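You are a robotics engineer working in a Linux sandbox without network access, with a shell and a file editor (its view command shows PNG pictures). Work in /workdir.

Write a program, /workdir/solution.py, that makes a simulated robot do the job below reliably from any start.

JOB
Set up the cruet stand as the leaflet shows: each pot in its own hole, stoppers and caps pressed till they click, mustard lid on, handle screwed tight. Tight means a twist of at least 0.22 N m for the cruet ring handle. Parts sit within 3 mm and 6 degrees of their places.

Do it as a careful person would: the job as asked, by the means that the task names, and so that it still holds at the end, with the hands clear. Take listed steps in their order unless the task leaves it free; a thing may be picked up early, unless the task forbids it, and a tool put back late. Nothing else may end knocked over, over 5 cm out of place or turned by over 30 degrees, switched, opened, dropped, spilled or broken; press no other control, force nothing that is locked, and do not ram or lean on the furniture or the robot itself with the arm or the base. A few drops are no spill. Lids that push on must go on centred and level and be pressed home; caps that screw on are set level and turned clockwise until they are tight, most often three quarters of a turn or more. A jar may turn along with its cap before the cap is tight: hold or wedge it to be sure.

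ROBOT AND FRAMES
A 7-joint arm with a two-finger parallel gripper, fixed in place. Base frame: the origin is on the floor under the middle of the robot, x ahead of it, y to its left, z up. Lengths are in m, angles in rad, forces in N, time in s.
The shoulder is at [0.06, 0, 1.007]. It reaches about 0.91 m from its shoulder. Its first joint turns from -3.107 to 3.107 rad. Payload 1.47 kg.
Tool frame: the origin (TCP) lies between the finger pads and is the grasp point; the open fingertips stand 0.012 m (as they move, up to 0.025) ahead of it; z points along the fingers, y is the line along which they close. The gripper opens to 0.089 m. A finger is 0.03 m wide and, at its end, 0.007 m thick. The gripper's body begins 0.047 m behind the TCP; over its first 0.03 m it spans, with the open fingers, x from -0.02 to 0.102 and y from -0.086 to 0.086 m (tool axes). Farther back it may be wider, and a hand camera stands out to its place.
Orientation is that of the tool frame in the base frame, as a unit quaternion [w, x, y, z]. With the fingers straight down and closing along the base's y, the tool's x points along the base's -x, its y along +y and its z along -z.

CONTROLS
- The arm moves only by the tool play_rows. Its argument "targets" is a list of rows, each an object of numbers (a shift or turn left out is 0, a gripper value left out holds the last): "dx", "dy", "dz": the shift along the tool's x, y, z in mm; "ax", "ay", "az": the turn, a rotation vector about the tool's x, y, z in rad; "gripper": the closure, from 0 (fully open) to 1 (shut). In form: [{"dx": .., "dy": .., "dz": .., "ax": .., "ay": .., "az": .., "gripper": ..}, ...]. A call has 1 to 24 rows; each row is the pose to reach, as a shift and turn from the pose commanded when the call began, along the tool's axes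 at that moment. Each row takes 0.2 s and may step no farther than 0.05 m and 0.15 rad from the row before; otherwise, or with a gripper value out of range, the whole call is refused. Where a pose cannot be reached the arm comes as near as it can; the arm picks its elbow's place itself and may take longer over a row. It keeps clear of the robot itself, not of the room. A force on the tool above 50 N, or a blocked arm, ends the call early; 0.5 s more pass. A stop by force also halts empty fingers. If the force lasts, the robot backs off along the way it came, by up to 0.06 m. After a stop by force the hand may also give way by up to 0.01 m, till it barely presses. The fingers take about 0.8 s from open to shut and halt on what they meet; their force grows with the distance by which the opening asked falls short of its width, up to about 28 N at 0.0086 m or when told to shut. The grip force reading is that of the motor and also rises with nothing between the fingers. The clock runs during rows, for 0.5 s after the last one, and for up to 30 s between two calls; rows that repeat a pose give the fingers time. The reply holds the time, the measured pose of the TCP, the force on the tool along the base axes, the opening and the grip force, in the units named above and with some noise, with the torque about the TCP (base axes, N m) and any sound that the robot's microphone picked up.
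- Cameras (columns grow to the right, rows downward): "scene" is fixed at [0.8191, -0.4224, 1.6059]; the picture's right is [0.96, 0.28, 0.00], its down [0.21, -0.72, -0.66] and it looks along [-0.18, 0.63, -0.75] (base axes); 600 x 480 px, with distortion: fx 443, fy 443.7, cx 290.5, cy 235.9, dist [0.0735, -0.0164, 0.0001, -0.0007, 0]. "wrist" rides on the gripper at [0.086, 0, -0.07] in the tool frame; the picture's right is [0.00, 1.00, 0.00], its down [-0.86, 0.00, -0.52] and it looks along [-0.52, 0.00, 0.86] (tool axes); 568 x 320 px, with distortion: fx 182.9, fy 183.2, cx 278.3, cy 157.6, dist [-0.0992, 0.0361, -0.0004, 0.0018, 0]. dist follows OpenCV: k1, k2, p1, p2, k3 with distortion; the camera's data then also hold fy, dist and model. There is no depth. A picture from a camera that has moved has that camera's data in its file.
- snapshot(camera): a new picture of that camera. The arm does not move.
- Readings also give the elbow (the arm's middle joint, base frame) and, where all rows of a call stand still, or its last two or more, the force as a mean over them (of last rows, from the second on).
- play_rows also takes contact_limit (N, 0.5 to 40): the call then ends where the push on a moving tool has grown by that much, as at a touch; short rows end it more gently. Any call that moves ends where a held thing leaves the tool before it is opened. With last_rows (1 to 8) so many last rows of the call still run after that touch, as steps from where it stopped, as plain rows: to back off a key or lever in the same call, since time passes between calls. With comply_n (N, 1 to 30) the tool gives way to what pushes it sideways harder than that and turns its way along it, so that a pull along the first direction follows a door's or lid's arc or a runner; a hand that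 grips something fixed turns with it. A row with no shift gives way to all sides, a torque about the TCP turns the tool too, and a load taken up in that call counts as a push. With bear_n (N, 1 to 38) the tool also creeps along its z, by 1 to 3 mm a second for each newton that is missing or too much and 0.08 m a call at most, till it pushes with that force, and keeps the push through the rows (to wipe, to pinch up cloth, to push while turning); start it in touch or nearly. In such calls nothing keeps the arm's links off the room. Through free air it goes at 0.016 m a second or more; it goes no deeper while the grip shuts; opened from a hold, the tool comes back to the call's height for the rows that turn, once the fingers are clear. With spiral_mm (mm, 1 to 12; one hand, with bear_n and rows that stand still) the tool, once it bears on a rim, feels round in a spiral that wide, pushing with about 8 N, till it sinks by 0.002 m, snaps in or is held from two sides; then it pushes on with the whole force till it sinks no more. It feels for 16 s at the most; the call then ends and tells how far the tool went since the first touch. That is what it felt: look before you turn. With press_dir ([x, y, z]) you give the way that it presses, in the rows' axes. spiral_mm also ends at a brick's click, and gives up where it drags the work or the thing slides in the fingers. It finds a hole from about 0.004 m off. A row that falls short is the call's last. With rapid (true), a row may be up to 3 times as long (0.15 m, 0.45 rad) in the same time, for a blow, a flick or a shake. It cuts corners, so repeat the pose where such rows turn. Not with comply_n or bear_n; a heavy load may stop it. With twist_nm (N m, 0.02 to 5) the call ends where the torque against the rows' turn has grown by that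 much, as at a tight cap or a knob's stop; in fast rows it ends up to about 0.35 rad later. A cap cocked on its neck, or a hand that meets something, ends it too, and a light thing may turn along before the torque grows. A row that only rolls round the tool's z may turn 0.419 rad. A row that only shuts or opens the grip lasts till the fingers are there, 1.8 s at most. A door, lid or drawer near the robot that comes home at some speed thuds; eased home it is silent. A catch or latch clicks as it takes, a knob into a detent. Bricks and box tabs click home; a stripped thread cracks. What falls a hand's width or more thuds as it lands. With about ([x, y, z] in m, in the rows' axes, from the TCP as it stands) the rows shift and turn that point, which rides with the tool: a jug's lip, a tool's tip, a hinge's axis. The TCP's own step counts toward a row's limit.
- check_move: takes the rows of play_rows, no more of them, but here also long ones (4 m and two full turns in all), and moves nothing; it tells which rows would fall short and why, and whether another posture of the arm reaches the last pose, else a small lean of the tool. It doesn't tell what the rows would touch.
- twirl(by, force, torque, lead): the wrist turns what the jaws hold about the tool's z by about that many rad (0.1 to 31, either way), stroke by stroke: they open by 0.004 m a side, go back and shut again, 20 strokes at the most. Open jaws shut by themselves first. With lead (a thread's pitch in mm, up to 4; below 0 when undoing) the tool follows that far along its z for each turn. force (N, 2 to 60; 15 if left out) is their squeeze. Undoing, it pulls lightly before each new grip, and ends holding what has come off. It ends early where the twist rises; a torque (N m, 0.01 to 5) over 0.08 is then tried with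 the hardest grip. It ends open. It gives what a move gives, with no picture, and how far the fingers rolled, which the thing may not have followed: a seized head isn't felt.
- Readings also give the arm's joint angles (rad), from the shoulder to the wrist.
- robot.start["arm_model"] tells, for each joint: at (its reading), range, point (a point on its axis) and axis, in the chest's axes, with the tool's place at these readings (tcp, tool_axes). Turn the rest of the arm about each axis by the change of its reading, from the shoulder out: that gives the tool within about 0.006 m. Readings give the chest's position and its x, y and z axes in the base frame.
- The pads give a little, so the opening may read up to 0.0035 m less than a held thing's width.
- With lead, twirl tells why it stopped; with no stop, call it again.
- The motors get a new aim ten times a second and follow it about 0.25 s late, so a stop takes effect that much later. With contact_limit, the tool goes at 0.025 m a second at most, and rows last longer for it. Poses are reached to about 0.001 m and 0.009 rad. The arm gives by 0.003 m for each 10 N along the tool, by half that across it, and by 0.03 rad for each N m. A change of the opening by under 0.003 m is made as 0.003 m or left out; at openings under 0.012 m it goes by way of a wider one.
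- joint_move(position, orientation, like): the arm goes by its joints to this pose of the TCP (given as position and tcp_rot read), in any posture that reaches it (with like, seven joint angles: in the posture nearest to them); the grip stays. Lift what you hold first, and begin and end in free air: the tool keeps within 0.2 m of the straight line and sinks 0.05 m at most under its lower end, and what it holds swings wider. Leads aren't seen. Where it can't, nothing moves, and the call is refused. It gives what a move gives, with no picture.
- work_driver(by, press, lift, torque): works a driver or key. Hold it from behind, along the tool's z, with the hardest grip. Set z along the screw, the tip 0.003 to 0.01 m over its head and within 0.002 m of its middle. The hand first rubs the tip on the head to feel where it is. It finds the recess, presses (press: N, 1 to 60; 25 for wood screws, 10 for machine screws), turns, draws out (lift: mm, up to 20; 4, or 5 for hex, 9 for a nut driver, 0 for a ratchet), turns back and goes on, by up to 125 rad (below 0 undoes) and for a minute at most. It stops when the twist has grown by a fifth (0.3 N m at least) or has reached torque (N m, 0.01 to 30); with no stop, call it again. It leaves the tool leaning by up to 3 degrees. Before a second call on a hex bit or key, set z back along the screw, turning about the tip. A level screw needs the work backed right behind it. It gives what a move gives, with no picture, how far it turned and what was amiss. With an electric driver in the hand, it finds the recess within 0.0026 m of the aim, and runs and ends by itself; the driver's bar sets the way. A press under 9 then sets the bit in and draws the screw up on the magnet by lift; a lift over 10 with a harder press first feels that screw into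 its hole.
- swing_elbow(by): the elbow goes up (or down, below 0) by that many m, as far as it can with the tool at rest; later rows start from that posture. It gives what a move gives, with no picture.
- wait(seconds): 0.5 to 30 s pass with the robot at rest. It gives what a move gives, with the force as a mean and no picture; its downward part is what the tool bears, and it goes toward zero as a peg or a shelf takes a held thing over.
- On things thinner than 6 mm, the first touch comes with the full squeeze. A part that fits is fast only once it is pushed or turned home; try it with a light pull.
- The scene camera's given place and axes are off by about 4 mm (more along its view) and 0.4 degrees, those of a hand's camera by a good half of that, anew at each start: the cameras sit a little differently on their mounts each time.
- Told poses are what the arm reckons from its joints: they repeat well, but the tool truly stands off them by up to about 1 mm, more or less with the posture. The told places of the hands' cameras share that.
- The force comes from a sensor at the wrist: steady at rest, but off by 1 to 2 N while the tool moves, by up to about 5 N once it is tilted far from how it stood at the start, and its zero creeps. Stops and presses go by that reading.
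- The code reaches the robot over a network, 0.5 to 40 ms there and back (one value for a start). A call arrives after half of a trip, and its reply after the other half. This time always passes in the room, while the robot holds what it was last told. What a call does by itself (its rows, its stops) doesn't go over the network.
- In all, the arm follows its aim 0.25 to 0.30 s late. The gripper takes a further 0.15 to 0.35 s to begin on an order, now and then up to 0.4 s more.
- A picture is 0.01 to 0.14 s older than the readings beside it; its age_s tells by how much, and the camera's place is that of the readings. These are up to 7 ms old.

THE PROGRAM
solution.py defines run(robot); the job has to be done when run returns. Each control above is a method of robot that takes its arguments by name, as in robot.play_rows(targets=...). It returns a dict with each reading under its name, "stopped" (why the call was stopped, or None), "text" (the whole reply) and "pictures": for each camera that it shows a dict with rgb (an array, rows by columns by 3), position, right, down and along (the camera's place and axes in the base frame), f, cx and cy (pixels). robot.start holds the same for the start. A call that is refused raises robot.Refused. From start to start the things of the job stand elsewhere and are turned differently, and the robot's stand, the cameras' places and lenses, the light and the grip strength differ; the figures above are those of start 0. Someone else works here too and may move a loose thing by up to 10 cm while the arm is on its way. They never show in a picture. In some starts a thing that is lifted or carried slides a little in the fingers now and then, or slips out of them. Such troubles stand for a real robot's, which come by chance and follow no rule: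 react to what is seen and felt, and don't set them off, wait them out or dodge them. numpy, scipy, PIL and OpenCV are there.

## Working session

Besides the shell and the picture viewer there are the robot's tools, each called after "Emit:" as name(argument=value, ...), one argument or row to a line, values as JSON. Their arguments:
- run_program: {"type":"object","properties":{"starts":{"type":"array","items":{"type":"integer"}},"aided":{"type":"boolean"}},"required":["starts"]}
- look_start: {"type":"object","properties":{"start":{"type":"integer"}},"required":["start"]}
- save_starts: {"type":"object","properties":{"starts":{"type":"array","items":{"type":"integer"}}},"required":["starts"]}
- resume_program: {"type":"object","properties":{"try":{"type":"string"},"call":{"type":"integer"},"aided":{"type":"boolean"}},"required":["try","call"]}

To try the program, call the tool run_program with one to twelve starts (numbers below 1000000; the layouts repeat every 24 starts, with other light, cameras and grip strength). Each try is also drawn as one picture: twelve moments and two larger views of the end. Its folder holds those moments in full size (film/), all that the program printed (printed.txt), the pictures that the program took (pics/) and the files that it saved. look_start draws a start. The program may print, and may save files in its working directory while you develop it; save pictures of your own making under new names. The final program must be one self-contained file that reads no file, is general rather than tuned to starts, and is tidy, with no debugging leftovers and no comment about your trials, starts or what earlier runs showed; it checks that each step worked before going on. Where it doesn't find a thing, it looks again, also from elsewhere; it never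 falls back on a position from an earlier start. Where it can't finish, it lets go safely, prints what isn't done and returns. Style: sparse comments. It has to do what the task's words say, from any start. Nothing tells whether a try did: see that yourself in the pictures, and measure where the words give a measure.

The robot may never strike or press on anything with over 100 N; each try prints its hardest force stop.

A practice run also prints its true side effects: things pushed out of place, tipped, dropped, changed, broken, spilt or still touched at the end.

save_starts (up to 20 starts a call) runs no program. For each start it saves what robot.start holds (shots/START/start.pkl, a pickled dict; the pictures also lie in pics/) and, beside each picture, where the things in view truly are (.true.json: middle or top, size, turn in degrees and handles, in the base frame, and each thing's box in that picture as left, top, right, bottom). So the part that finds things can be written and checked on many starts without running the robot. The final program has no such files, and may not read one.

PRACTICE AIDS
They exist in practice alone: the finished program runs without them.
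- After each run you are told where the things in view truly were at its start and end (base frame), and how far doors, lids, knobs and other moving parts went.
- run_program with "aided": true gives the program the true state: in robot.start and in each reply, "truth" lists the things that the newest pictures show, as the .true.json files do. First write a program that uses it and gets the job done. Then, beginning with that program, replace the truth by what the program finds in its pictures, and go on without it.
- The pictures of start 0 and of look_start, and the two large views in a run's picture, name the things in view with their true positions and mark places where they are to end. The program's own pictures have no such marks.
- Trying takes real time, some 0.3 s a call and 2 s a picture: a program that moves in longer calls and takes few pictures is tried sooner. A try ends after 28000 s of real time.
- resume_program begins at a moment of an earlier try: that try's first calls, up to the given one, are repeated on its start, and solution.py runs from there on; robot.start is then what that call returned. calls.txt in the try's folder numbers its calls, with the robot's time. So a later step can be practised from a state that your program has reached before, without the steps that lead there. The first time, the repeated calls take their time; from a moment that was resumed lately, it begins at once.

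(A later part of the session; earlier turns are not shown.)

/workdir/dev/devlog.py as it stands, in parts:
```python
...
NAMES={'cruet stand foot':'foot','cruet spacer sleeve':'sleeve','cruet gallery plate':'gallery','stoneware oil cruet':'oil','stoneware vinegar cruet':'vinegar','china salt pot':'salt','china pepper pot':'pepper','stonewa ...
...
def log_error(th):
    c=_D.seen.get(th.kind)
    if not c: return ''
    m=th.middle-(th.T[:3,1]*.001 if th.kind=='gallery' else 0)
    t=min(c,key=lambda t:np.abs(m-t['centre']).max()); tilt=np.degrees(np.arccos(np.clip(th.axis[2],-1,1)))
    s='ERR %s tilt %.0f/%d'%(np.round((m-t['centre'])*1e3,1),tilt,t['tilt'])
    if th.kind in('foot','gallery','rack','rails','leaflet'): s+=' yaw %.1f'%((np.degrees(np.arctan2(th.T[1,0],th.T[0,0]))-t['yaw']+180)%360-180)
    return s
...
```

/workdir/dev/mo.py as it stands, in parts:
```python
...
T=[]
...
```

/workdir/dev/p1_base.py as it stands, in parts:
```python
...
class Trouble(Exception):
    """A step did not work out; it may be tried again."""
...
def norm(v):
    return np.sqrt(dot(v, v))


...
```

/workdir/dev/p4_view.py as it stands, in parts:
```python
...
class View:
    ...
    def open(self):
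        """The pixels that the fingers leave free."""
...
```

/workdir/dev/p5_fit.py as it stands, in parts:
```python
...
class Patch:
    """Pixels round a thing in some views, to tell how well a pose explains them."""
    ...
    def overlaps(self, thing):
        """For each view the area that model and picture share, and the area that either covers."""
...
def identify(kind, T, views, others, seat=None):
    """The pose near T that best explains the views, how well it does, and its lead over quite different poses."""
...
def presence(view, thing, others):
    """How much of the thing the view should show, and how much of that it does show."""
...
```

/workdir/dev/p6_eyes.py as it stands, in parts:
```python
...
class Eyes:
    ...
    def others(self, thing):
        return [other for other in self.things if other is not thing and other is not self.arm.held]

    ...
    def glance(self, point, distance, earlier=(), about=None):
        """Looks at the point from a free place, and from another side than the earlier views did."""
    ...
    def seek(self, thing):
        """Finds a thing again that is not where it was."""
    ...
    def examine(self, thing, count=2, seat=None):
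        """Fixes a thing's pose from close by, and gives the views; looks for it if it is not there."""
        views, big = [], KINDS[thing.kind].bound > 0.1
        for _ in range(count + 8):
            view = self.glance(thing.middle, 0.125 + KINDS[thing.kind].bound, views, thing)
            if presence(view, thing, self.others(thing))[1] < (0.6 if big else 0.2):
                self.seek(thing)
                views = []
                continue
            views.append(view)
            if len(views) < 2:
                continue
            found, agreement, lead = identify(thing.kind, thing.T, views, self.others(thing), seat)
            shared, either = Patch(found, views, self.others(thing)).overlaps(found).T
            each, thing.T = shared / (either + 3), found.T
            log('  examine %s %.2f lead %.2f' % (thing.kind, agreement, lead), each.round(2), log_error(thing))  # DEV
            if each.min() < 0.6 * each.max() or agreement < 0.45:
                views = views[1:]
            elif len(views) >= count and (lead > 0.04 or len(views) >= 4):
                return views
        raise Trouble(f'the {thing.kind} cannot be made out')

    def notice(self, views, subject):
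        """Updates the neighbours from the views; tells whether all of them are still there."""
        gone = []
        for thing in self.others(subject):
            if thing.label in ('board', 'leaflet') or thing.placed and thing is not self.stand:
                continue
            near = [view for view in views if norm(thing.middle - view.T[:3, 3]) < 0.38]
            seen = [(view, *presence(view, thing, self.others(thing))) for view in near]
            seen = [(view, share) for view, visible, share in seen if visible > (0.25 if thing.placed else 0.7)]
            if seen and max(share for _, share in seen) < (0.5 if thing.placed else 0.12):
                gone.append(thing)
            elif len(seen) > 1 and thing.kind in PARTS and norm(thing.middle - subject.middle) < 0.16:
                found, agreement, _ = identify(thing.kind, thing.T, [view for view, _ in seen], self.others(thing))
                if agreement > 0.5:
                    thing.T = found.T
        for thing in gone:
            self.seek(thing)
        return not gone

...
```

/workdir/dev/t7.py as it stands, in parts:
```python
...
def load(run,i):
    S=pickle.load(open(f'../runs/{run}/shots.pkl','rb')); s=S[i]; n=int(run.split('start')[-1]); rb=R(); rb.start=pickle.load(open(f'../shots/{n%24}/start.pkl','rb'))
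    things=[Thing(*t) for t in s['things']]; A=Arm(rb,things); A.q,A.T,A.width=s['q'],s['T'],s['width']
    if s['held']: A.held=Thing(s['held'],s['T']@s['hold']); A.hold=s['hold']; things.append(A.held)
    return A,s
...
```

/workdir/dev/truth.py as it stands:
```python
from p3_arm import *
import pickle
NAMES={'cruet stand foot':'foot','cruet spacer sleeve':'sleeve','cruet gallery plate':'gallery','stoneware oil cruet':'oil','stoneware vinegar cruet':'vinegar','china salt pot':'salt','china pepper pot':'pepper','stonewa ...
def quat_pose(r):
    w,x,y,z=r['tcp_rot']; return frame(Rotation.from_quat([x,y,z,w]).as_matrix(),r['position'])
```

```bash
cd /workdir/dev; cat mk3.py; cat mo.py ml.py; grep -v '^    \. [0-9]* [0-9]' ../runs/022_start63/log.txt | sed -n '/= the sleeve/,$p' | cut -c1-150 | head -30
```

```text
# labels for full runs: mk3.py NET MODE RUN...   (MODE 0: priors only for held parts, 1: refit them by the net)
from label import *
from p5_fit import *
from mk2 import oriented,useful
import glob,sys,time,shutil
net=Segmenter(pickle.load(open(sys.argv[1],'rb'))); MODE=int(sys.argv[2]); BIG=('rack','rails','leaflet')
def build(S):
    inst=[]
    for i,s in enumerate(S):
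        s['heldrec']=None; recs=[(NAMES[t['name']],t) for t in s['truth'] if t['name'] in NAMES]
        if s['held']:
            c=[t for k,t in recs if k==s['held']]; m=Thing(s['held'],s['T']@s['hold']).middle
            if c and min(norm(m-t['centre']) for t in c)<.03: s['heldrec']=min(c,key=lambda t:norm(m-t['centre']))
        for k,t in recs:
            if t is s['heldrec']: continue
            for e in inst[::-1]:
                if e['k']==k and np.abs(np.subtract(e['t']['centre'],t['centre'])).max()<(.0011 if k in BIG else .0005) and abs(e['t']['tilt']-t['tilt'])<2 and (k in TURNED or abs((e['t']['yaw']-t['yaw']+180)%360-180)<(1.5 if k in BIG else .5)): e['seen'].append(i); break
            else: inst.append(dict(k=k,t=t,seen=[i]))
    for e in inst:
        t=e['t']; e['th'],e['ok']=truth_thing(e['k'],t); e['T0']=e['th'].T; e['idx']=[]
    for i,s in enumerate(S):
        s['here'],s['maybe']=[],[]
        for k in {e['k'] for e in inst}:
            n=(2 if k in('cap','stopper') else 1)-(s['held']==k); C=[e for e in inst if e['k']==k]; gap=lambda e:min(abs(j-i) for j in e['seen'])
            far=lambda e,L:all(norm(np.subtract(e['t']['centre'],o['t']['centre']))>.012 for o in L)
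            here=[e for e in C if i in e['seen']]
            for e in sorted(C,key=gap):
                if len(here)>=n or not far(e,here): continue
                same=[j for o in C if not far(o,[e]) for j in o['seen']]; a,b=min(same),max(same)
                rivals=[o for o in C if far(o,[e]+here) and any((b<j if i>b else j<a) for j in o['seen'])]
                if a<=i<=b or (not rivals or k in BIG) and not any(S[j]['held']==k for j in range(min(i,b),max(i,a))): here.append(e)
            if len(here)<n:
                for side in(-1,1):
                    L=sorted([e for e in C if far(e,here) and any((j-i)*side>0 for j in e['seen'])],key=lambda e:min(abs(j-i) for j in e['seen'] if (j-i)*side>0))
                    s['maybe']+=L[:n-len(here)]
            s['here']+=here
            for e in here: e['idx'].append(i)
    return inst
def ghost(th): return (Thing('blob',frame(p=th.middle)),KINDS[th.kind].bound+.003) if KINDS[th.kind].bound<.1 else (th,.006)
for r in sys.argv[3:]:
    S=pickle.load(open(r+'/shots.pkl','rb')); name=r.split('/')[-1]; t0=time.time(); mount=S[-1]['mount'].copy()
    V=[View(s,net(s['rgb'][:ROWS]),s['T'],s['width'],mount) for s in S]; I=build(S)
    for s,v in zip(S,V): v.carried=[Thing(s['held'],s['T']@s['hold'])] if s['held'] else []
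    oth=lambda e:[o['th'] for o in S[e['seen'][len(e['seen'])//2]]['here'] if o['k']!=e['k']]
    def edges(e,n=8):
        lee=([4e-4,4e-4,2e-4,.002,.002,.006] if e['k']!='leaflet' else [1e-3]*3+[.01]*3) if e['ok'] and e['k']!='handle' else [4e-4]*3+([.03]*3 if 3<e['t']['tilt']<88 else [.01]*3)
        E=Edges(e['th'],useful(e['th'],V,e['seen'],n*(2 if e['k'] in('foot','gallery') else 1)),oth(e),np.array(lee),most=60); E.anchor=e['T0']; return E
    def some(L): return [E for E in (edges(e) for e in L if useful(e['th'],V,e['seen'],1)) if len(E.own)]
    for sc in ((6,4,3),(2,1.5,1.2)): fit(some([e for e in I if e['ok'] and e['k']!='leaflet' and len(e['seen'])>4]),sc,mount)
    msg=[]
    for e in I:
        if not e['ok']:
            k=e['th'].kind; views=useful(e['th'],V,e['seen'],8); H=oriented(k,e['t'])
            if e['t']['tilt']<=2 and k!='gallery': e['th']=truth_thing(k,dict(e['t'],tilt=0))[0]; e['T0']=e['th'].T; e['ok']=True; continue
            if not H or not views: msg.append(f'NONE {k}'); continue
            P=Patch(H[0],views,oth(e),40); sc=np.array([P.agreement(h) for h in H]); b=H[sc.argmax()]
            e['th']=b; e['T0']=b.T; e['ok']=sc.max()>.45 or e['t']['tilt']>85 and len(H)<3; msg.append('%s/%d %.2f'%(k,e['t']['tilt'],sc.max()))
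    Es=some([e for e in I if e['ok'] and (MODE or len(e['seen'])>4)])
    for j in range(0,len(Es),20): fit(Es[j:j+20],(3,2,1.5,1.2))
    med=np.median(np.abs(np.concatenate([E.miss for E in Es]))); holds=[]
    for i,(s,v) in enumerate(zip(S,V)):
        v.told=v.T; v.mount=np.eye(4); ths=[e['th'] for e in s['here'] if e['ok']]
        Es=[E for E in (Edges(Thing(t.kind,t.T),[v],[o for o in ths if o is not t],np.full(6,1e-6),most=40) for t in ths if t.kind!='leaflet' and v.project(t.skin(12))[1].any()) if len(E.own)]
        if Es: fit(Es,(3,2,1.5,1.2),v.mount,slack=[5e-4]*3+[.0015]*3)
        s['tool']=v.T@inv(mount)@inv(camera_pose(s))@s['T']; s['cam']=v.T
        if s['heldrec']:
            p=apply(inv(s['tool']),np.array(s['heldrec']['centre'])); h=Thing(s['held'],s['hold'])
            if s['held']=='gallery': p=p+h.T[:3,1]*MM
            a=(s['tool']@s['hold'])[2,2]; s['good']=abs(np.degrees(np.arccos(np.clip(a,-1,1)))-s['heldrec']['tilt'])<2.5 or s['held']=='sleeve' and abs(np.degrees(np.arccos(np.clip(-a,-1,1)))-s['heldrec']['tilt'])<2.5
            if holds and holds[-1]['idx'][-1]==i-1 and holds[-1]['k']==s['held'] and norm(holds[-1]["p"][-1]-p)<.0028: holds[-1]['idx'].append(i); holds[-1]['p'].append(p)
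            else: holds.append(dict(k=s['held'],idx=[i],p=[p]))
    ys=[np.mean(h['p'],0)[1] for h in holds if h['k']!='gallery']; y0=np.median(ys) if ys else 0
    for h in holds:
        T=S[h['idx'][0]]['hold']; p=np.mean(h['p'],0); p[1]=y0+(p[1]-y0)*(h['k']=='gallery'); h['T']=shifted(T,p-Thing(h['k'],T).middle)
        if MODE:
            views=[]
            for i in h['idx']: w=View(S[i],V[i].maps,np.eye(4),S[i]['width'],np.eye(4)); w.told=inv(S[i]['tool'])@S[i]['cam']; views.append(w)
            th=refine(Thing(h['k'],h['T']),views,[],np.array([6e-4,4e-4,6e-4,.005,.015,.005])); h['moved']=(th.middle-p)/MM; h['T']=th.T
        for i in h['idx']: S[i]['inhand']=h['T']
    print(name,len(S),np.round(mount[:3,3]*1e3,1),np.round(rotvec(mount[:3,:3])*1e3,1),'med %.2f y0 %.1f sd %.1f'%(med,y0/MM,np.std(ys)/MM),*msg,flush=True)
    for i,(s,v) in enumerate(zip(S,V)):
        L=[(e['th'],0) if e['ok'] else ghost(e['th']) for e in s['here']]+[ghost(e['th']) for e in s['maybe']]
        L+=[(Thing(k,T),.03 if k=='leaflet' else .005) for k,T,_ in S[-1]['things'] if k in BIG and not any(e['k']==k for e in s['here'])]
        if 'inhand' in s: th=Thing(s['held'],s['tool']@s['inhand']); L.append((th,0) if s['good'] else (th,.006))
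        elif s['held']: L.append((Thing(s['held'],s['T']@s['hold']),.005))
        f=f'../data/{name}_{i:03d}'; cv2.imwrite(f+'.png',s['rgb'][:ROWS]); cv2.imwrite(f+'.lab.png',render(v,L,s['rgb']))
    pickle.dump(dict(mount=mount,holds=holds,tools=[s['tool'] for s in S],cams=[s['cam'] for s in S],I=[dict(k=e['k'],T=e['th'].T,t=e['t'],idx=e['idx'],ok=e['ok']) for e in I]),open(r+'/fitted.pkl','wb')); print(' %.0fs'%(time.time()-t0),flush=True)
# montage of a run's shots with the net's output: mo.py RUN idx...
import sys,pickle,cv2,numpy as np
from label import *
from p4_view import Segmenter,CLASSES
net=Segmenter(); S=pickle.load(open('../runs/'+sys.argv[1]+'/shots.pkl','rb'))
COL=dict(board=(0,0,120),leaflet=(90,90,90),foot=(140,90,40),gallery=(0,160,160),sleeve=(255,0,255),mustard=(255,255,0),lid=(255,140,0),salt=(255,255,255),pepper=(255,0,0),cap=(0,255,255),oil=(0,255,0),vinegar=(150,0,60),stopper=(255,170,170),handle=(120,120,255),mark=(0,0,0))
T=[]
for i in map(int,sys.argv[2:]):
    rgb=S[i]['rgb'][:288]; m=net(rgb); o=sum(m[k][...,None]/255.*np.array(COL[k]) for k in CLASSES[:-1])*(1-.6*m['mark'][...,None]/255.)
    t=np.hstack([rgb,o.clip(0,255).astype(np.uint8)]).copy(); cv2.putText(t,str(i),(4,16),0,.6,(255,255,0),2); T.append(t)
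cv2.imwrite('/tmp/m.png',np.vstack(T)[...,::-1])
# label overlays, cropped round the centre: ml.py RUN idx...
import sys,cv2,numpy as np
from label import overlay
T=[]
for i in map(int,sys.argv[2:]):
    f=f'../data/{sys.argv[1]}_{i:03d}'; o=overlay(cv2.imread(f+'.png'),cv2.imread(f+'.lab.png',0))[864-600:,852-330:852+330]; o=cv2.resize(o,None,fx=.72,fy=.72,interpolation=cv2.INTER_AREA); cv2.putText(o,str(i),(4,16),0,.6,(255,255,0),2); T.append(o)
while len(T)%3: T.append(0*T[0])
cv2.imwrite('/tmp/m.png',np.vstack([np.hstack(T[i:i+3]) for i in range(0,len(T),3)])[...,::-1])
========= the sleeve on the foot
    . 29 picture #12
SEEK sleeve
    . 31 picture #13
    . 33 picture #14
    . 35 picture #15
  find sleeve [(array([0.72 , 0.053, 0.762]), np.float64(0.1))]
    . 38 picture #16
    . 40 picture #17
    . 42 picture #18
    . 44 picture #19
    . 46 picture #20
    . 48 picture #21
    . 51 picture #22
    . 54 picture #23
  find sleeve [(array([0.733, 0.022, 0.754]), np.float64(0.54)), (array([0.731, 0.023, 0.756]), np.float64(0.48)), (array([0.689, 0.051, 0.796]), np.f
    . 56 picture #24
SEEK sleeve
    . 58 picture #25
    . 60 picture #26
    . 62 picture #27
  find sleeve [(array([0.735, 0.022, 0.752]), np.float64(0.51))]
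    . 64 picture #28
SEEK sleeve
    . 66 picture #29
    . 68 picture #30
    . 70 picture #31
  find sleeve [(array([0.734, 0.019, 0.752]), np.float64(0.43))]
    . 72 picture #32
SEEK sleeve
```

```bash
cd /workdir/dev; export OPENBLAS_NUM_THREADS=1; python3 - <<'E'
import pickle
for r in('022_start63','022_start69'):
    S=pickle.load(open(f'../runs/{r}/shots.pkl','rb'))
    print([t for t in S[12]['truth'] if 'sleeve' in t['name']], [ (k,T[:3,3].round(3)) for k,T,_ in S[12]['things'] if k=='sleeve'])
E
python3 mo.py 022_start63 12 24 25; sed -n 1,200p label.py | head -90; grep -n "def oriented" -A16 mk2.py
```

```text
[{'name': 'cruet spacer sleeve', 'centre': [0.734, 0.021, 0.753], 'size': [0.028, 0.028, 0.028], 'yaw': -134.0, 'tilt': 90, 'foot_top_z': [0.735, 0.771]}] [('sleeve', array([0.733, 0.017, 0.74 ]))]
[{'name': 'cruet spacer sleeve', 'centre': [0.536, -0.113, 0.753], 'size': [0.028, 0.028, 0.028], 'yaw': -51.0, 'tilt': 90, 'foot_top_z': [0.735, 0.771]}] [('sleeve', array([ 0.538, -0.111,  0.76 ]))]
"""Renders 3x labels: id (0 other, 1.. CLASSES), +32 mark, 255 ignore"""
from truth import *
from p4_view import *
ID={c:i+1 for i,c in enumerate(CLASSES[:-1])}; ID['rack']=ID['rails']=ID['board']
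_rays={}
def all_rays(v):
    key=(round(v.lens[0,0],2),round(v.lens[0,2],2),round(v.dist[0],4))
    if key not in _rays:
        if len(_rays)>1: _rays.clear()
        uv=np.stack(np.meshgrid(np.arange(-1,569),np.arange(-1,ROWS+1)),-1).reshape(-1,2)
        r=v.rays(uv).reshape(ROWS+2,570,3).astype('f')
        _rays[key]=unit(cv2.resize(r,None,fx=3,fy=3,interpolation=cv2.INTER_LINEAR)[3:-3,3:-3]).astype('f')
    return _rays[key]
def trace(th,o,d,grow=0):
    K=KINDS[th.kind]; Ti=inv(th.T); o=apply(Ti,o); c=np.array([0,0,K.height/2])-o
    cw=Ti[:3,:3].T@c; b=d@cw.astype('f'); disc=b*b-c@c+(K.bound+grow+0.002)**2
    idx=np.nonzero((disc>0)&(b+np.sqrt(np.maximum(disc,0))>0))[0]
    out=np.full(len(d),np.inf); mark=np.zeros(len(d),bool)
    if not len(idx): return out,mark
    dl=d[idx]@Ti[:3,:3].T; s=np.sqrt(disc[idx]); t=np.maximum(b[idx]-s,0.01); far=b[idx]+s
    with np.errstate(all='ignore'):
        z0=(-grow-.001-o[2])/dl[:,2]; z1=(K.height+grow+.001-o[2])/dl[:,2]
    t=np.maximum(t,np.minimum(z0,z1)); far=np.minimum(far,np.maximum(z0,z1))
    act=np.nonzero(t<far)[0]; hit=np.zeros(len(t),bool)
    for k in range(120):
        if not len(act): break
        e=K.shape(o+dl[act]*t[act,None])-grow
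        h=e<1e-5; hit[act[h]]=True; t[act]+=np.where(h,0,e+(3e-5 if k<20 else 3e-4))
        act=act[~h&(t[act]<far[act])]
    out[idx[hit]]=t[hit]; p=o+dl[hit]*t[hit,None]
    if th.kind in('rack','rails'): m=p[:,2]>0.0085
    else:
        m=np.zeros(len(p),bool)
        dh=dl[hit]
        for x,y,z,r,f in K.marks:
            with np.errstate(all='ignore'): s=(z*MM-p[:,2])/dh[:,2]; c=p+dh*s[:,None]
            m|=(np.hypot(c[:,0]-x*MM,c[:,1]-y*MM)<r*MM)&(np.abs(s)<(0.002 if th.kind=='foot' else 0.012))&(dh[:,2]*f<0)
    mark[idx[hit]]=m
    return out,mark
def shade(things,o,d):
    best=np.full(len(d),np.inf); ids=np.zeros(len(d),np.uint8)
    for th,grow in things:
        t,m=trace(th,o,d,grow); w=t<best; best[w]=t[w]
        ids[w]=255 if grow else ID[th.kind]+32*m[w]
    return ids
def render(v,things,rgb):
    """things: (Thing, grow); grow>0 marks an ignored hull"""
    R=all_rays(v); T=v.T; Rm=T[:3,:3].T.astype('f'); o=T[:3,3]
    ids=shade(things,o,R[1::3,1::3].reshape(-1,3)@Rm).reshape(ROWS,568)
    k=np.ones((3,3),np.uint8); edge=cv2.dilate(ids,k)!=cv2.erode(ids,k)
    big=np.repeat(np.repeat(ids,3,0),3,1); e3=np.repeat(np.repeat(edge,3,0),3,1)
    big[e3]=shade(things,o,R[e3]@Rm)
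    g=rgb[:ROWS].max(2); dark=g<0.33*np.percentile(g,90)
    hand=~v.open; other=hand&cv2.erode(dark.astype(np.uint8),k).astype(bool)&(((ids&31)<=ID['leaflet'])|(cv2.erode(hand.astype(np.uint8),np.ones((13,13)))>0)&((ids&31)!=ID['pepper'])&((ids&31)!=ID['sleeve'])&((ids&31)!=ID['handle'])&((ids&31)!=ID['cap'])&(ids!=255))
    big[np.repeat(np.repeat(hand,3,0),3,1)]=255; big[np.repeat(np.repeat(other,3,0),3,1)]=0
    return big
PAL=np.zeros((256,3),np.uint8); PAL[1:15]=[(60,90,160),(200,200,200),(120,120,120),(170,110,50),(0,255,255),(255,220,0),(255,140,0),(255,255,255),(130,0,200),(255,0,255),(0,200,0),(255,0,0),(255,170,170),(0,120,255)]; PAL[33:47]=PAL[1:15]//2+[0,100,0]; PAL[255]=(40,0,0)
def overlay(rgb,big):
    im=cv2.resize(rgb[:ROWS],None,fx=3,fy=3,interpolation=cv2.INTER_CUBIC); k=np.ones((2,2),np.uint8)
    e=cv2.dilate(big,k)!=cv2.erode(big,k); im[e]=(0,255,0); im[big==255]=im[big==255]*.7+np.array([60,0,0]); return im
KINDS['blob']=Kind(lambda p:norm(p),0,0.0)
def truth_thing(k,t):
    """(Thing, exact?) from a truth record"""
    k={'gboard':'rails','pboard':'rack'}.get(k,k); c=np.array(t['centre'],float); R=rot(UP*t['yaw']*DEG); ok=True
    if k=='handle': R=R@rot([t['tilt']*DEG,0,0]); ok=abs(t['foot_top_z'][1]-t['foot_top_z'][0]-0.025-0.125*abs(R[2,2]))<0.004 and t['tilt']>60 or t['tilt']==0
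    elif t['tilt']>=179: R=R@rot([np.pi,0,0])
    elif t['tilt']>1: ok=False
    if k in('foot','rack','rails','leaflet'): c[2]=TABLE+KINDS[k].height/2
    if k=='gallery': c=c+R[:,1]*MM
    return Thing(k,frame(R,c-R[:,2]*KINDS[k].height/2)),ok
4:def oriented(k,t):
5-    c=np.array(t['centre'],float); ct=np.cos(t['tilt']*DEG); E=t['foot_top_z'][1]-t['foot_top_z'][0]; out=[]; b=np.arccos(abs(ct))*.9999
6-    for be in b*np.sin(np.linspace(-1,1,61)*np.pi/2):
7-        for sg in (1,-1):
8-            R=rot(UP*t['yaw']*DEG)@rot([0,be,0])@rot([sg*np.arccos(np.clip(ct/np.cos(be),-1,1)),0,0])
9-            if abs(np.abs(R[2])@t['size']-E)>0.003 or k=='handle' and (sg<0 and ct<.5 or abs(be)>.6): continue
10-            if any(norm(o.T[:3,:3]-R).max()<.03 if k in('handle','gallery') else norm(o.axis-R[:,2])<.03 for o in out): continue
11-            out.append(Thing(k,frame(R,c-R[:,2]*KINDS[k].height/2+R[:,1]*MM*(k=='gallery'))))
12-    return out
13-def instances(S):
14-    inst={}; last=S[-1]['seen']; skip=set()
15-    for i,s in enumerate(S):
16-        seen=dict(S[8]['seen'] if i<8 else s['seen'])
17-        for k in('gboard','pboard','leaflet','rack','rails'):
18-            if k in last: seen[k]=last[k]
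19-        for k,v in seen.items():
20-            for t in v:
```

View /tmp/m.png

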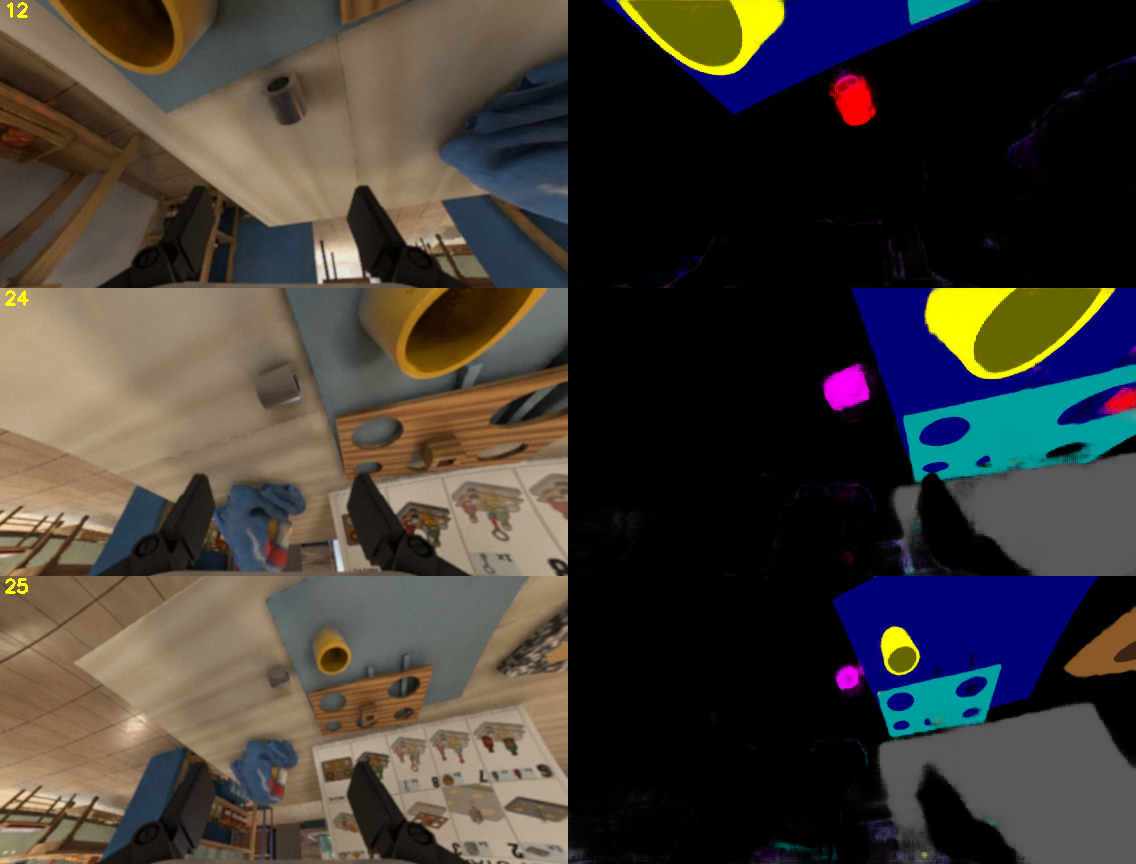

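```bash
cd /workdir/dev; cat train.py; cat net.py 2>/dev/null | head -80; ls ../data | sed 's/_start.*//' | sort | uniq -c; cat /tmp/a.txt /tmp/b.txt | grep -v -E "nix|ret =|arrmean" | cut -c1-200 | grep -c start; tail -3 ../nets/n5.log; df -h /workdir | tail -1
```

```text
import os,sys
os.environ['OPENBLAS_NUM_THREADS']='1'; os.environ['OMP_NUM_THREADS']='1'
import numpy as np,cv2,glob,pickle,time,multiprocessing as mp
from scipy.linalg.blas import sgemm
cv2.setNumThreads(0)
NC=15; CH=(24,32,48,48); CROP=96; F=np.float32
def shapes():
    L=[(3,3,12,CH[0]),(3,3,CH[0],CH[0])]
    for a,b in zip(CH,CH[1:]): L+=[(4*a,b),(3,3,b,b),(3,3,b,b)]
    for a,b in list(zip(CH,CH[1:]))[::-1]: L+=[(b,4*a),(3,3,a,a)]
    return L+[(3,3,CH[0],CH[0]),(CH[0],4*(NC+1))]
def views(flat):
    out=[];i=0
    for s in shapes():
        n=int(np.prod(s)); out.append((flat[i:i+n].reshape(s),flat[i+n:i+n+s[-1]])); i+=n+s[-1]
    return out
NP=sum(int(np.prod(s))+s[-1] for s in shapes())
def fold(x):
    n,h,w,c=x.shape; return x.reshape(n,h//2,2,w//2,2,c).transpose(0,1,3,2,4,5).reshape(n,h//2,w//2,4*c)
def unfold(x):
    n,h,w,c=x.shape; return x.reshape(n,h,w,2,2,c//4).transpose(0,1,3,2,4,5).reshape(n,2*h,2*w,c//4)
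def padflat(x):
    n,h,w,c=x.shape; m=w+2; P=np.zeros((n*(h+1)*(w+1)+2*m,c),F); P[m:-m].reshape(n,h+1,w+1,c)[:,:h,:w]=x; return P
def shiftconv(P,W,shape,flip=False):
    n,h,w,_=shape; m=w+2; M=len(P)-2*m; out=np.empty((M,W.shape[2 if flip else 3]),F)
    for k in range(9):
        i,j=divmod(k,3); o=((i-1)*(w+1)+j-1)*(-1 if flip else 1)+m
        sgemm(1.0,W[i,j].T,P[o:o+M].T,beta=float(k>0),c=out.T,overwrite_c=1,trans_a=flip)
    return out.reshape(n,h+1,w+1,-1)[:,:h,:w]
class Tape:
    def __init__(s,W,G): s.W,s.G,s.i,s.saved=W,G,0,[]
    def conv(s,x):
        w,b=s.W[s.i]; s.i+=1; P=padflat(x); y=shiftconv(P,w,x.shape)+b; np.maximum(y,0,out=y); s.saved.append((P,y)); return y
    def mix(s,x):
        w,b=s.W[s.i]; s.i+=1; s.saved.append(x); y=x.reshape(-1,x.shape[-1])@w; y+=b; return y.reshape(x.shape[:3]+(-1,))
    def bconv(s,g,need=True):
        s.i-=1; w,b=s.W[s.i]; gw,gb=s.G[s.i]; P,y=s.saved.pop(); D=padflat(g*(y>0)); wd=g.shape[2]; m=wd+2; M=len(P)-2*m; d=D[m:-m]
        gb+=np.ones(M,F)@d
        for k in range(9):
            i,j=divmod(k,3); o=(i-1)*(wd+1)+j-1+m; gw[i,j]+=P[o:o+M].T@d
        if need: return shiftconv(D,w,g.shape,True)
    def bmix(s,g):
        s.i-=1; w,b=s.W[s.i]; gw,gb=s.G[s.i]; x=s.saved.pop(); d=g.reshape(-1,g.shape[-1]); gw+=x.reshape(len(d),-1).T@d; gb+=np.ones(len(d),F)@d
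        return (d@w.T).reshape(x.shape)
def step(W,G,x,lab,wt):
    """lab: (n,h/2,w/2,4,9) sub-pixel ids, wt: (n,h/2,w/2,4)"""
    t=Tape(W,G); x=t.conv(t.conv(fold(x))); sk=[]
    for _ in range(3): sk.append(x); x=t.mix(fold(x)); x=x+t.conv(t.conv(x))
    while sk: x=unfold(t.mix(x))+sk.pop(); x=x+t.conv(x)
    y=t.mix(t.conv(x)); shp=y.shape; y=np.ascontiguousarray(y.reshape(-1,NC+1).T); lab=lab.reshape(-1,9); wt=wt.ravel(); N=len(wt)
    z=y[:NC]; z-=z.max(0); np.maximum(z,-40,out=z); np.exp(z,out=z); z/=z.sum(0); y[NC]=0.5+0.5*np.tanh(y[NC]/2)
    ar=np.arange(N); c=np.minimum(lab[:,4]&31,NC-1); loss=float(wt@-np.log(z[c,ar]+1e-7))
    mixed=np.nonzero((lab!=lab[:,4:5]).any(1)&(wt>0))[0]; pure=np.ones(N,F); pure[mixed]=0
    z[c,ar]-=pure; y[NC]-=pure*(lab[:,4]>=32)
    for k in range(9): l=lab[mixed,k]; z[l&31,mixed]-=1/9; y[NC,mixed]-=(l>=32)/9
    sq=float((y[:,mixed]**2).sum()); y*=wt; y[np.abs(y)<1e-9]=0
    g=t.bconv(t.bmix(np.ascontiguousarray(y.T).reshape(shp)))
    for _ in range(3): g=g+t.bconv(g); sk.append(g); g=t.bmix(fold(g))
    for _ in range(3): g=g+t.bconv(t.bconv(g)); g=unfold(t.bmix(g))+sk.pop()
    t.bconv(t.bconv(g),False)
    return np.array([loss,wt.sum(),sq,len(mixed)])
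PICK=np.array([0,.3,.3,1.2,1.2,1.5,1,1.2,1.2,1.2,1.6,.9,.9,1.6,1.8])
def crops(files,rng,per=6):
    while True:
        f=files[rng.integers(len(files))]; im=cv2.imread(f); big=cv2.imread(f[:-4]+'.lab.png',0); ids=big[1::3,1::3]; H,Wd=ids.shape
        cls=np.where(ids==255,0,ids&31).astype(np.uint8); cnt=np.bincount(cls.ravel(),minlength=NC); pr=PICK*np.minimum(1,cnt/150)*(1+(cnt>900)*.6)+1e-6
        for _ in range(per):
            if rng.random()<.75 and pr.max()>.01:
                v,u=np.nonzero(cls==rng.choice(NC,p=pr/pr.sum()))
                if not len(v): continue
                k=rng.integers(len(v)); cu,cv=u[k]+rng.uniform(-22,22),v[k]+rng.uniform(-22,22)
            else: cu,cv=rng.uniform(0,Wd),rng.uniform(0,H)
            if rng.random()<.35:
                sc=np.exp(rng.uniform(-.5,.25)); a=rng.uniform(0,6.3); M=sc*np.array([[np.cos(a),-np.sin(a)],[np.sin(a),np.cos(a)]]); o=np.array([cu,cv])-M@[47.5,47.5]
                x=cv2.warpAffine(im,np.c_[M,o],(CROP,CROP),flags=cv2.INTER_CUBIC|cv2.WARP_INVERSE_MAP,borderMode=cv2.BORDER_REFLECT)
                l=cv2.warpAffine(big,np.c_[M,3*o+1-M@[1,1]],(3*CROP,3*CROP),flags=cv2.INTER_NEAREST|cv2.WARP_INVERSE_MAP,borderValue=255)
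            else:
                u0,v0=int(np.clip(cu-48,0,Wd-CROP)),int(np.clip(cv-48,0,H-CROP)); x=im[v0:v0+CROP,u0:u0+CROP]; l=big[3*v0:3*(v0+CROP),3*u0:3*(u0+CROP)]
                if rng.random()<.5: x,l=x[:,::-1],l[:,::-1]
                if rng.random()<.6: k=rng.integers(4); x,l=np.rot90(x,k),np.rot90(l,k)
            x=np.ascontiguousarray(x).astype(F); l=np.ascontiguousarray(l)
            if rng.random()<.35: x=cv2.GaussianBlur(x,(0,0),rng.uniform(.3,.9))
            elif rng.random()<.15: x=np.maximum(x+(x-cv2.GaussianBlur(x,(0,0),1))*rng.uniform(0,.8),0)
            sat=np.exp(rng.normal(0,.12)); M=np.diag(np.exp(rng.normal(0,.05,3)+rng.normal(0,.035)*np.array([1,0,-1])+rng.normal(0,.17)))@(sat*np.eye(3)+(1-sat)/3)
            x=np.maximum(cv2.transform(x,M),0)
            if rng.random()<.25: x*=np.exp(cv2.resize((rng.normal(0,.15,(3,3,1))+rng.normal(0,.06,(3,3,1))*[1,0,-.7]).astype(F),(CROP,CROP),interpolation=cv2.INTER_CUBIC))
            x=128*(x/128)**F(np.exp(rng.normal(0,.09)))
            if rng.random()<.5: x+=rng.standard_normal((CROP,CROP,3 if rng.random()<.5 else 1),F)*F(rng.uniform(0,4))
            x=np.sqrt(np.clip(x,0,255))/3-F(3.3)
            c=np.ascontiguousarray(l[1::3,1::3]); ign=cv2.dilate(l,np.ones((3,3),np.uint8))[1::3,1::3]==255
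            p=np.where((c==255)|((c&31)<3),0,c).astype(np.uint8); k=np.ones((5,5),np.uint8); near=cv2.dilate(p,k)!=cv2.erode(p,k)
            wt=np.where(ign,0,np.where(near,4,np.where((p&31)>4,2,1))).astype(F)
            yield x,fold(l.reshape(CROP,3,CROP,3).transpose(0,2,1,3).reshape(1,CROP,CROP,9))[0],fold(wt[None,...,None])[0]
def work(me,nw,files,flat,grads,bar,steps,lr0,out):
    rng=np.random.default_rng(int(time.time())+me); src=crops(files,rng); buf=[next(src) for _ in range(300)]
    W=views(flat); G=views(grads[me]); m=np.zeros(NP,F); v=np.zeros(NP,F); m2=np.zeros(NP,F); st=0; t0=time.time(); decay=np.zeros(NP,F)
    for w,b in views(decay): w[:]=0.03
    for it in range(1,steps+1):
        grads[me]=0
        for _ in range(8//nw):
            B=[]
            for _ in range(2): k=rng.integers(len(buf)); B.append(buf[k]); buf[k]=next(src)
            st=st+step(W,G,*map(np.stack,zip(*B)))
        bar.wait(); g=grads.sum(0)/F(16*CROP*CROP); bar.wait()
        n=np.sqrt(g@g); ref=n if it==1 else .98*ref+.02*min(n,3*ref); g*=F(min(1,2*ref/n))
        m+=F(.1)*(g-m); v+=F(.01)*(g*g-v); lr=lr0*min(1,it/200)*min(1,(1.005-it/steps)/.6)
        upd=(m/F(1-.9**it))/(np.sqrt(v/F(1-.99**it))+F(1e-8)); m2+=F(.05)*(g-m2)
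        for (u,_),(n_,_) in list(zip(views(upd),views(F(.95)*m2+F(.05)*g)))[:-1]:
            X=n_.reshape(-1,n_.shape[-1]); tr=X.shape[0]>X.shape[1]; X=X.T if tr else X; X=X/(np.linalg.norm(X)+F(1e-12))
            for _ in range(5): A=X@X.T; X=F(3.4445)*X+(F(-4.775)*A+F(2.0315)*(A@A))@X
            u[:]=((X.T if tr else X)*F(.25*np.sqrt(X.shape[1]))).reshape(u.shape)
        flat-=F(lr)*(upd+decay*flat)
        if me==0 and (it%500==0 or it==steps):
            print(it,'loss %.4f edge %.4f'%(st[0]/st[1],st[2]/st[3]),'%.0fs'%(time.time()-t0),flush=True); st=0
            pickle.dump([(w.copy(),b.copy()) for w,b in W],open(out+'.tmp','wb')); os.replace(out+'.tmp',out)
if __name__=='__main__':
    out,steps,lr0,nw=sys.argv[1],int(sys.argv[2]),float(sys.argv[3]),int(sys.argv[4]); rng=np.random.default_rng(0)
    flat=np.zeros(NP,F)
    for k,(w,b) in enumerate(views(flat)): w[:]=rng.normal(0,np.sqrt((1.3 if w.ndim==4 else .6)/np.prod(w.shape[:-1])),w.shape)
    if len(sys.argv)>5:
        for (w,b),(w0,b0) in zip(views(flat),pickle.load(open(sys.argv[5],'rb'))): w[:]=w0; b[:]=b0
    files=[f for f in glob.glob('/workdir/data/*.png') if not f.endswith('.lab.png') and os.path.exists(f[:-4]+'.lab.png')]; print(NP,'params',len(files),'pictures',flush=True)
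    grads=np.frombuffer(mp.RawArray('f',nw*NP),F).reshape(nw,NP); bar=mp.Barrier(nw)
    P=[mp.Process(target=work,args=(i,nw,files,flat,grads,bar,steps,lr0,out)) for i in range(nw)]
    [p.start() for p in P]; [p.join() for p in P]
    398 011
   1584 012
   1270 021
   2982 022
12
13000 loss 0.2956 edge 0.2723 1767s
13500 loss 0.2733 edge 0.2667 1810s
14000 loss 0.2677 edge 0.2637 1859s
/dev/vda        252G  7.5G   74G  10% /
```

```bash
cd /workdir/dev; python3 - <<'E'
p='p6_eyes.py'; s=open(p).read()
a=s.index("        views, big = [], KINDS[thing.kind].bound > 0.1"); b=s.index("    def notice(self")
s=s[:a]+'''        views, tried, missed, bound = [], [], 0, KINDS[thing.kind].bound
        for _ in range(count + 9):
            view = self.glance(thing.middle, 0.125 + bound, tried[-4:], thing)
            tried.append(view)
            if presence(view, thing, self.others(thing))[1] < (0.6 if bound > 0.1 else 0.2):
                missed += 1
                if missed % 2 == 0:
                    self.seek(thing)
                    views = []
                continue
            views.append(view)
            if len(views) < 2:
                continue
            found, agreement, lead = identify(thing.kind, thing.T, views, self.others(thing), seat)
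            shared, either = Patch(found, views, self.others(thing)).overlaps(found).T
            each, thing.T = shared / (either + 3), found.T
            log('  examine %s %.2f lead %.2f' % (thing.kind, agreement, lead), each.round(2), log_error(thing))  # DEV
            if each.min() < 0.6 * each.max() or agreement < 0.45:
                del views[each.argmin()]
            elif len(views) >= count and (lead > 0.04 or len(views) >= 4):
                return views
        raise Trouble(f'the {thing.kind} cannot be made out')

'''+s[b:]
open(p,'w').write(s)
E
sleep 100; cat /tmp/a.txt /tmp/b.txt | grep -v -E "nix|ret =|arrmean" | cut -c1-220 | grep start;  ps aux | grep mk3 | wc -l
```

```text
022_start48 140 [ 0.6 -0.3 -0.2] [-5.5  3.5  3.3] med 0.73 y0 -0.6 sd 0.4 sleeve/20 0.75 oil/90 0.92 vinegar/90 0.88 salt/90 0.75 cap/19 0.85 vinegar/90 0.90
022_start55 152 [-0.3 -1.6 -4.4] [-1.7  0.9 -0.5] med 0.58 y0 0.3 sd 0.4 mustard/18 0.90
022_start56 142 [ 0.3 -0.3 -2.2] [-0.5  1.7  4.6] med 0.67 y0 0.3 sd 0.7 vinegar/90 0.89 salt/90 0.64 pepper/90 0.67 mustard/16 0.89 cap/23 0.77 stopper/174 0.34
022_start58 137 [ 0.1 -0.1 -0.7] [ 1.1  2.6 -4. ] med 0.71 y0 0.2 sd 0.4 handle/95 0.72
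022_start60 152 [ 1.1 -0.2 -0.2] [-1.6 -1.5 -6.9] med 0.61 y0 1.0 sd 0.5 sleeve/23 0.76 gallery/4 0.94 oil/90 0.93 vinegar/90 0.90 pepper/90 0.80 cap/22 0.76 vinegar/90 0.93 oil/90 0.93 oil/90 0.92
022_start62 188 [-1.2 -2.4 -1.2] [-0.   3.8 -4.8] med 0.77 y0 0.1 sd 0.4 mustard/90 0.92 cap/18 0.79 mustard/90 0.80
021_start26 157 [ 0.9 -1.3  3.3] [ 1.  -0.1 -2. ] med 0.76 y0 0.5 sd 0.7 oil/90 0.88 pepper/90 0.81 pepper/90 0.80 oil/90 0.90
022_start63 69 [-1.5  1.6 -0.7] [-1.3  1.6 -0.1] med 0.32 y0 0.0 sd nan sleeve/90 0.11 gallery/4 0.95 stopper/92 0.49 handle/98 0.52
022_start64 152 [-1.6  0.3  3.3] [-2.5 -0.1 -1.3] med 0.70 y0 0.7 sd 0.6 pepper/64 0.56 cap/25 0.78 handle/90 0.59
022_start66 162 [-0.2 -0.4 -0.3] [1.3 3.4 0.1] med 0.68 y0 0.3 sd 0.4 oil/90 0.94 vinegar/90 0.90 mustard/17 0.94 handle/89 0.65 vinegar/90 0.94 vinegar/90 0.95 oil/90 0.93
022_start69 71 [-1.1  0.1  4.1] [-5.2  4.6  1.8] med 0.35 y0 0.0 sd nan sleeve/90 0.14 gallery/4 0.90 vinegar/90 0.89 salt/90 0.68 cap/18 0.61
022_start71 148 [0.3 1.4 0.6] [-4.5  0.4 -1.5] med 0.47 y0 -0.7 sd 0.6 gallery/4 0.91 oil/90 0.90 mustard/14 0.92 stopper/92 0.64 cap/23 0.68 mustard/90 0.37
022_start61 166 [ 0.6 -1.5  0.8] [1.3 0.3 2.9] med 0.68 y0 -0.1 sd 0.6 handle/100 0.57
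021_start29 162 [-0.7 -0.3  0.3] [-0.4  0.8  3. ] med 0.63 y0 -0.5 sd 0.7 salt/90 0.78 cap/17 0.76 cap/19 0.77 vinegar/90 0.92 vinegar/90 0.93
021_start30 190 [ 2.7 -0.7  3.9] [-2.8  2.7  3.6] med 0.71 y0 0.2 sd 1.0 mustard/16 0.88 lid/23 0.72 cap/16 0.75 handle/89 0.71 pepper/9 0.59 pepper/90 0.81 pepper/90 0.82
2
```

```bash
cd /workdir/dev; while pgrep -f mk3.py >/dev/null; do sleep 5; done; nohup nice python3 train.py ../nets/n6.pkl 30000 .003 2 ../nets/n5.pkl > ../nets/n6.log 2>&1 &
cd /workdir/dev
export OPENBLAS_NUM_THREADS=1; python3 ml.py 022_start62 16 18 20 44 60 80 120 150 180
```

```text
(no output)
```

View /tmp/m.png

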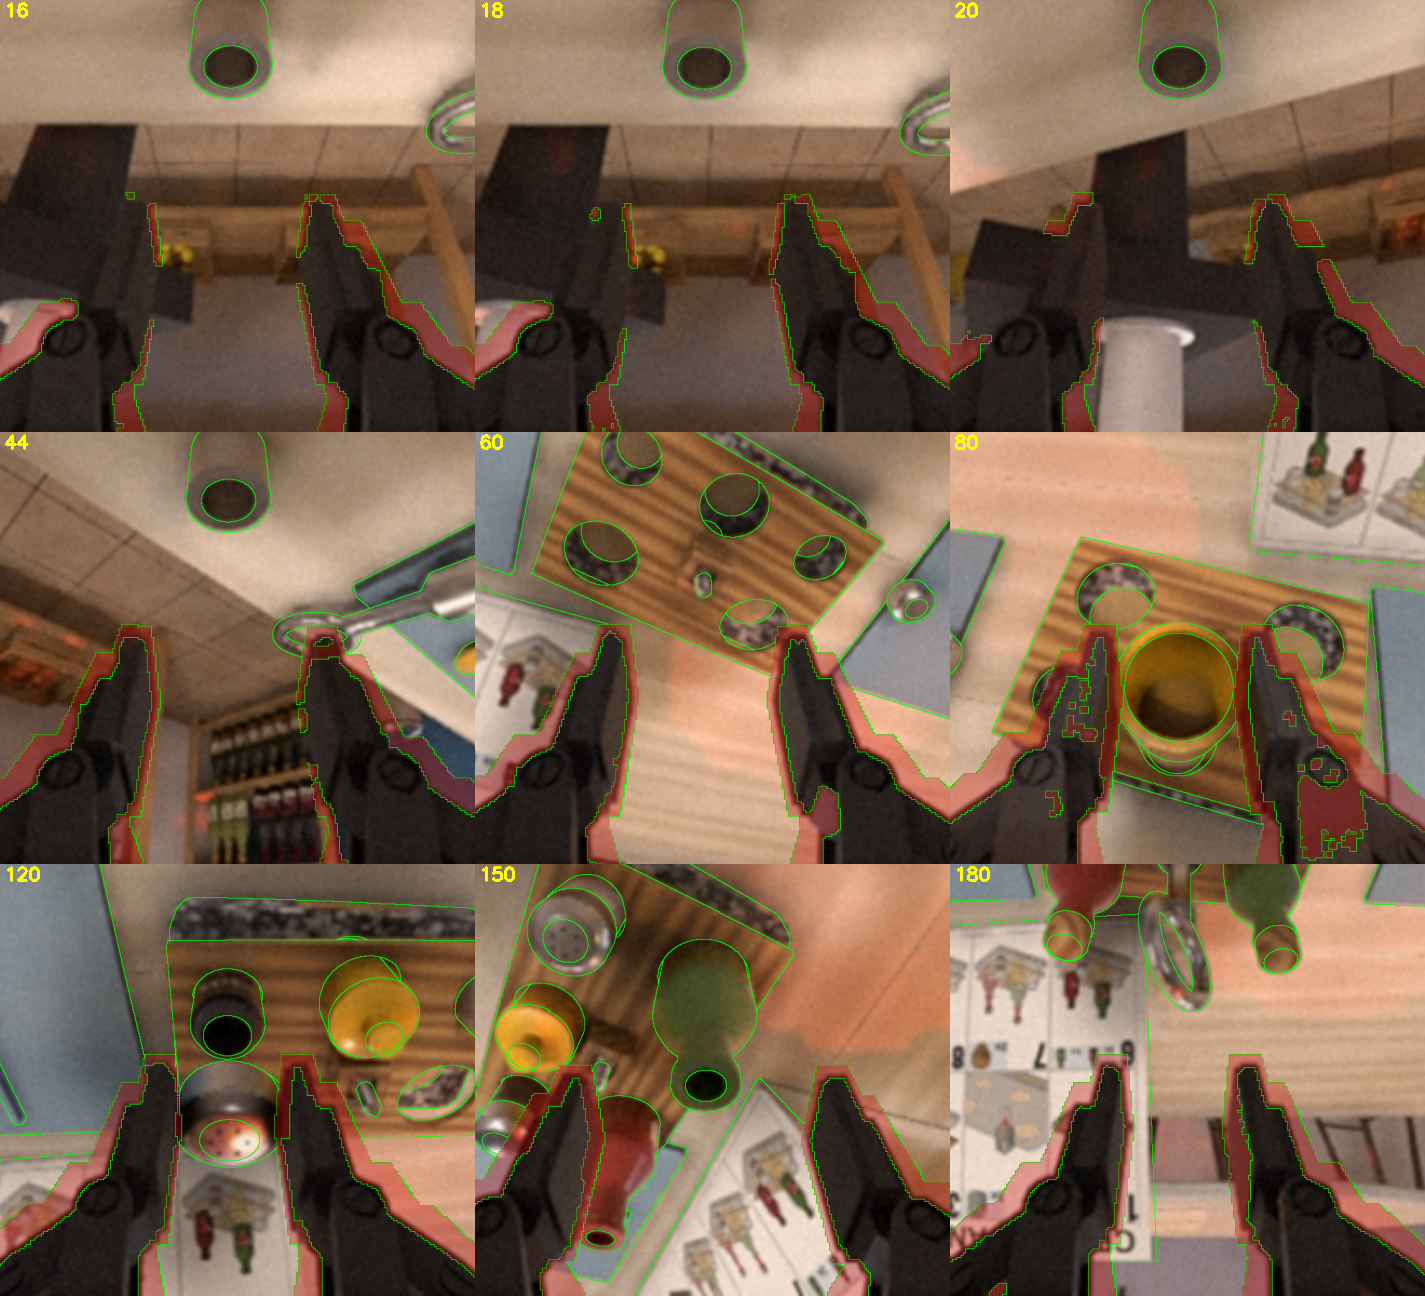

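```bash
cd /workdir/dev; export OPENBLAS_NUM_THREADS=1; cat > moves.py <<'E'
import pickle,sys,numpy as np
from devlog import NAMES
for r in sys.argv[1:]:
    S=pickle.load(open(r+'/shots.pkl','rb')); last={}; out=[]
    for i,s in enumerate(S):
        cur={}
        for t in s['truth']:
            if t['name'] in NAMES: cur.setdefault(NAMES[t['name']],[]).append(t)
        for k,L in cur.items():
            if k in('cap','stopper') and len(L)<2: continue
            if k in last and not any(S[j]['held']==k for j in range(last[k][0],i+1)):
                for t in L:
                    d=min(np.linalg.norm(np.subtract(t['centre'],o['centre'])) for o in last[k][1])
                    if d>.012: out.append('%s #%d-%d %.0fmm z%.3f t%d'%(k,last[k][0],i,d*1e3,t['centre'][2],t['tilt']))
            last[k]=(i,L)
    print(r.split('/')[-1],len(S),out)
E
python3 moves.py ../runs/021_* ../runs/022_*
```

```text
021_start26 157 []
021_start28 126 ['salt #47-48 96mm z0.780 t0']
021_start29 162 ['mustard #11-12 55mm z0.775 t0', 'vinegar #99-100 84mm z0.764 t90']
021_start30 190 ['pepper #39-40 39mm z0.782 t9', 'pepper #40-41 53mm z0.765 t90']
022_start48 140 []
022_start55 152 ['foot #14-15 21mm z0.789 t0']
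022_start56 142 ['stopper #103-104 16mm z0.755 t174', 'stopper #104-105 60mm z0.754 t180']
022_start58 137 []
022_start60 152 []
022_start61 166 []
022_start62 188 []
022_start63 69 []
022_start64 152 []
022_start66 162 []
022_start69 71 []
022_start71 148 []
```

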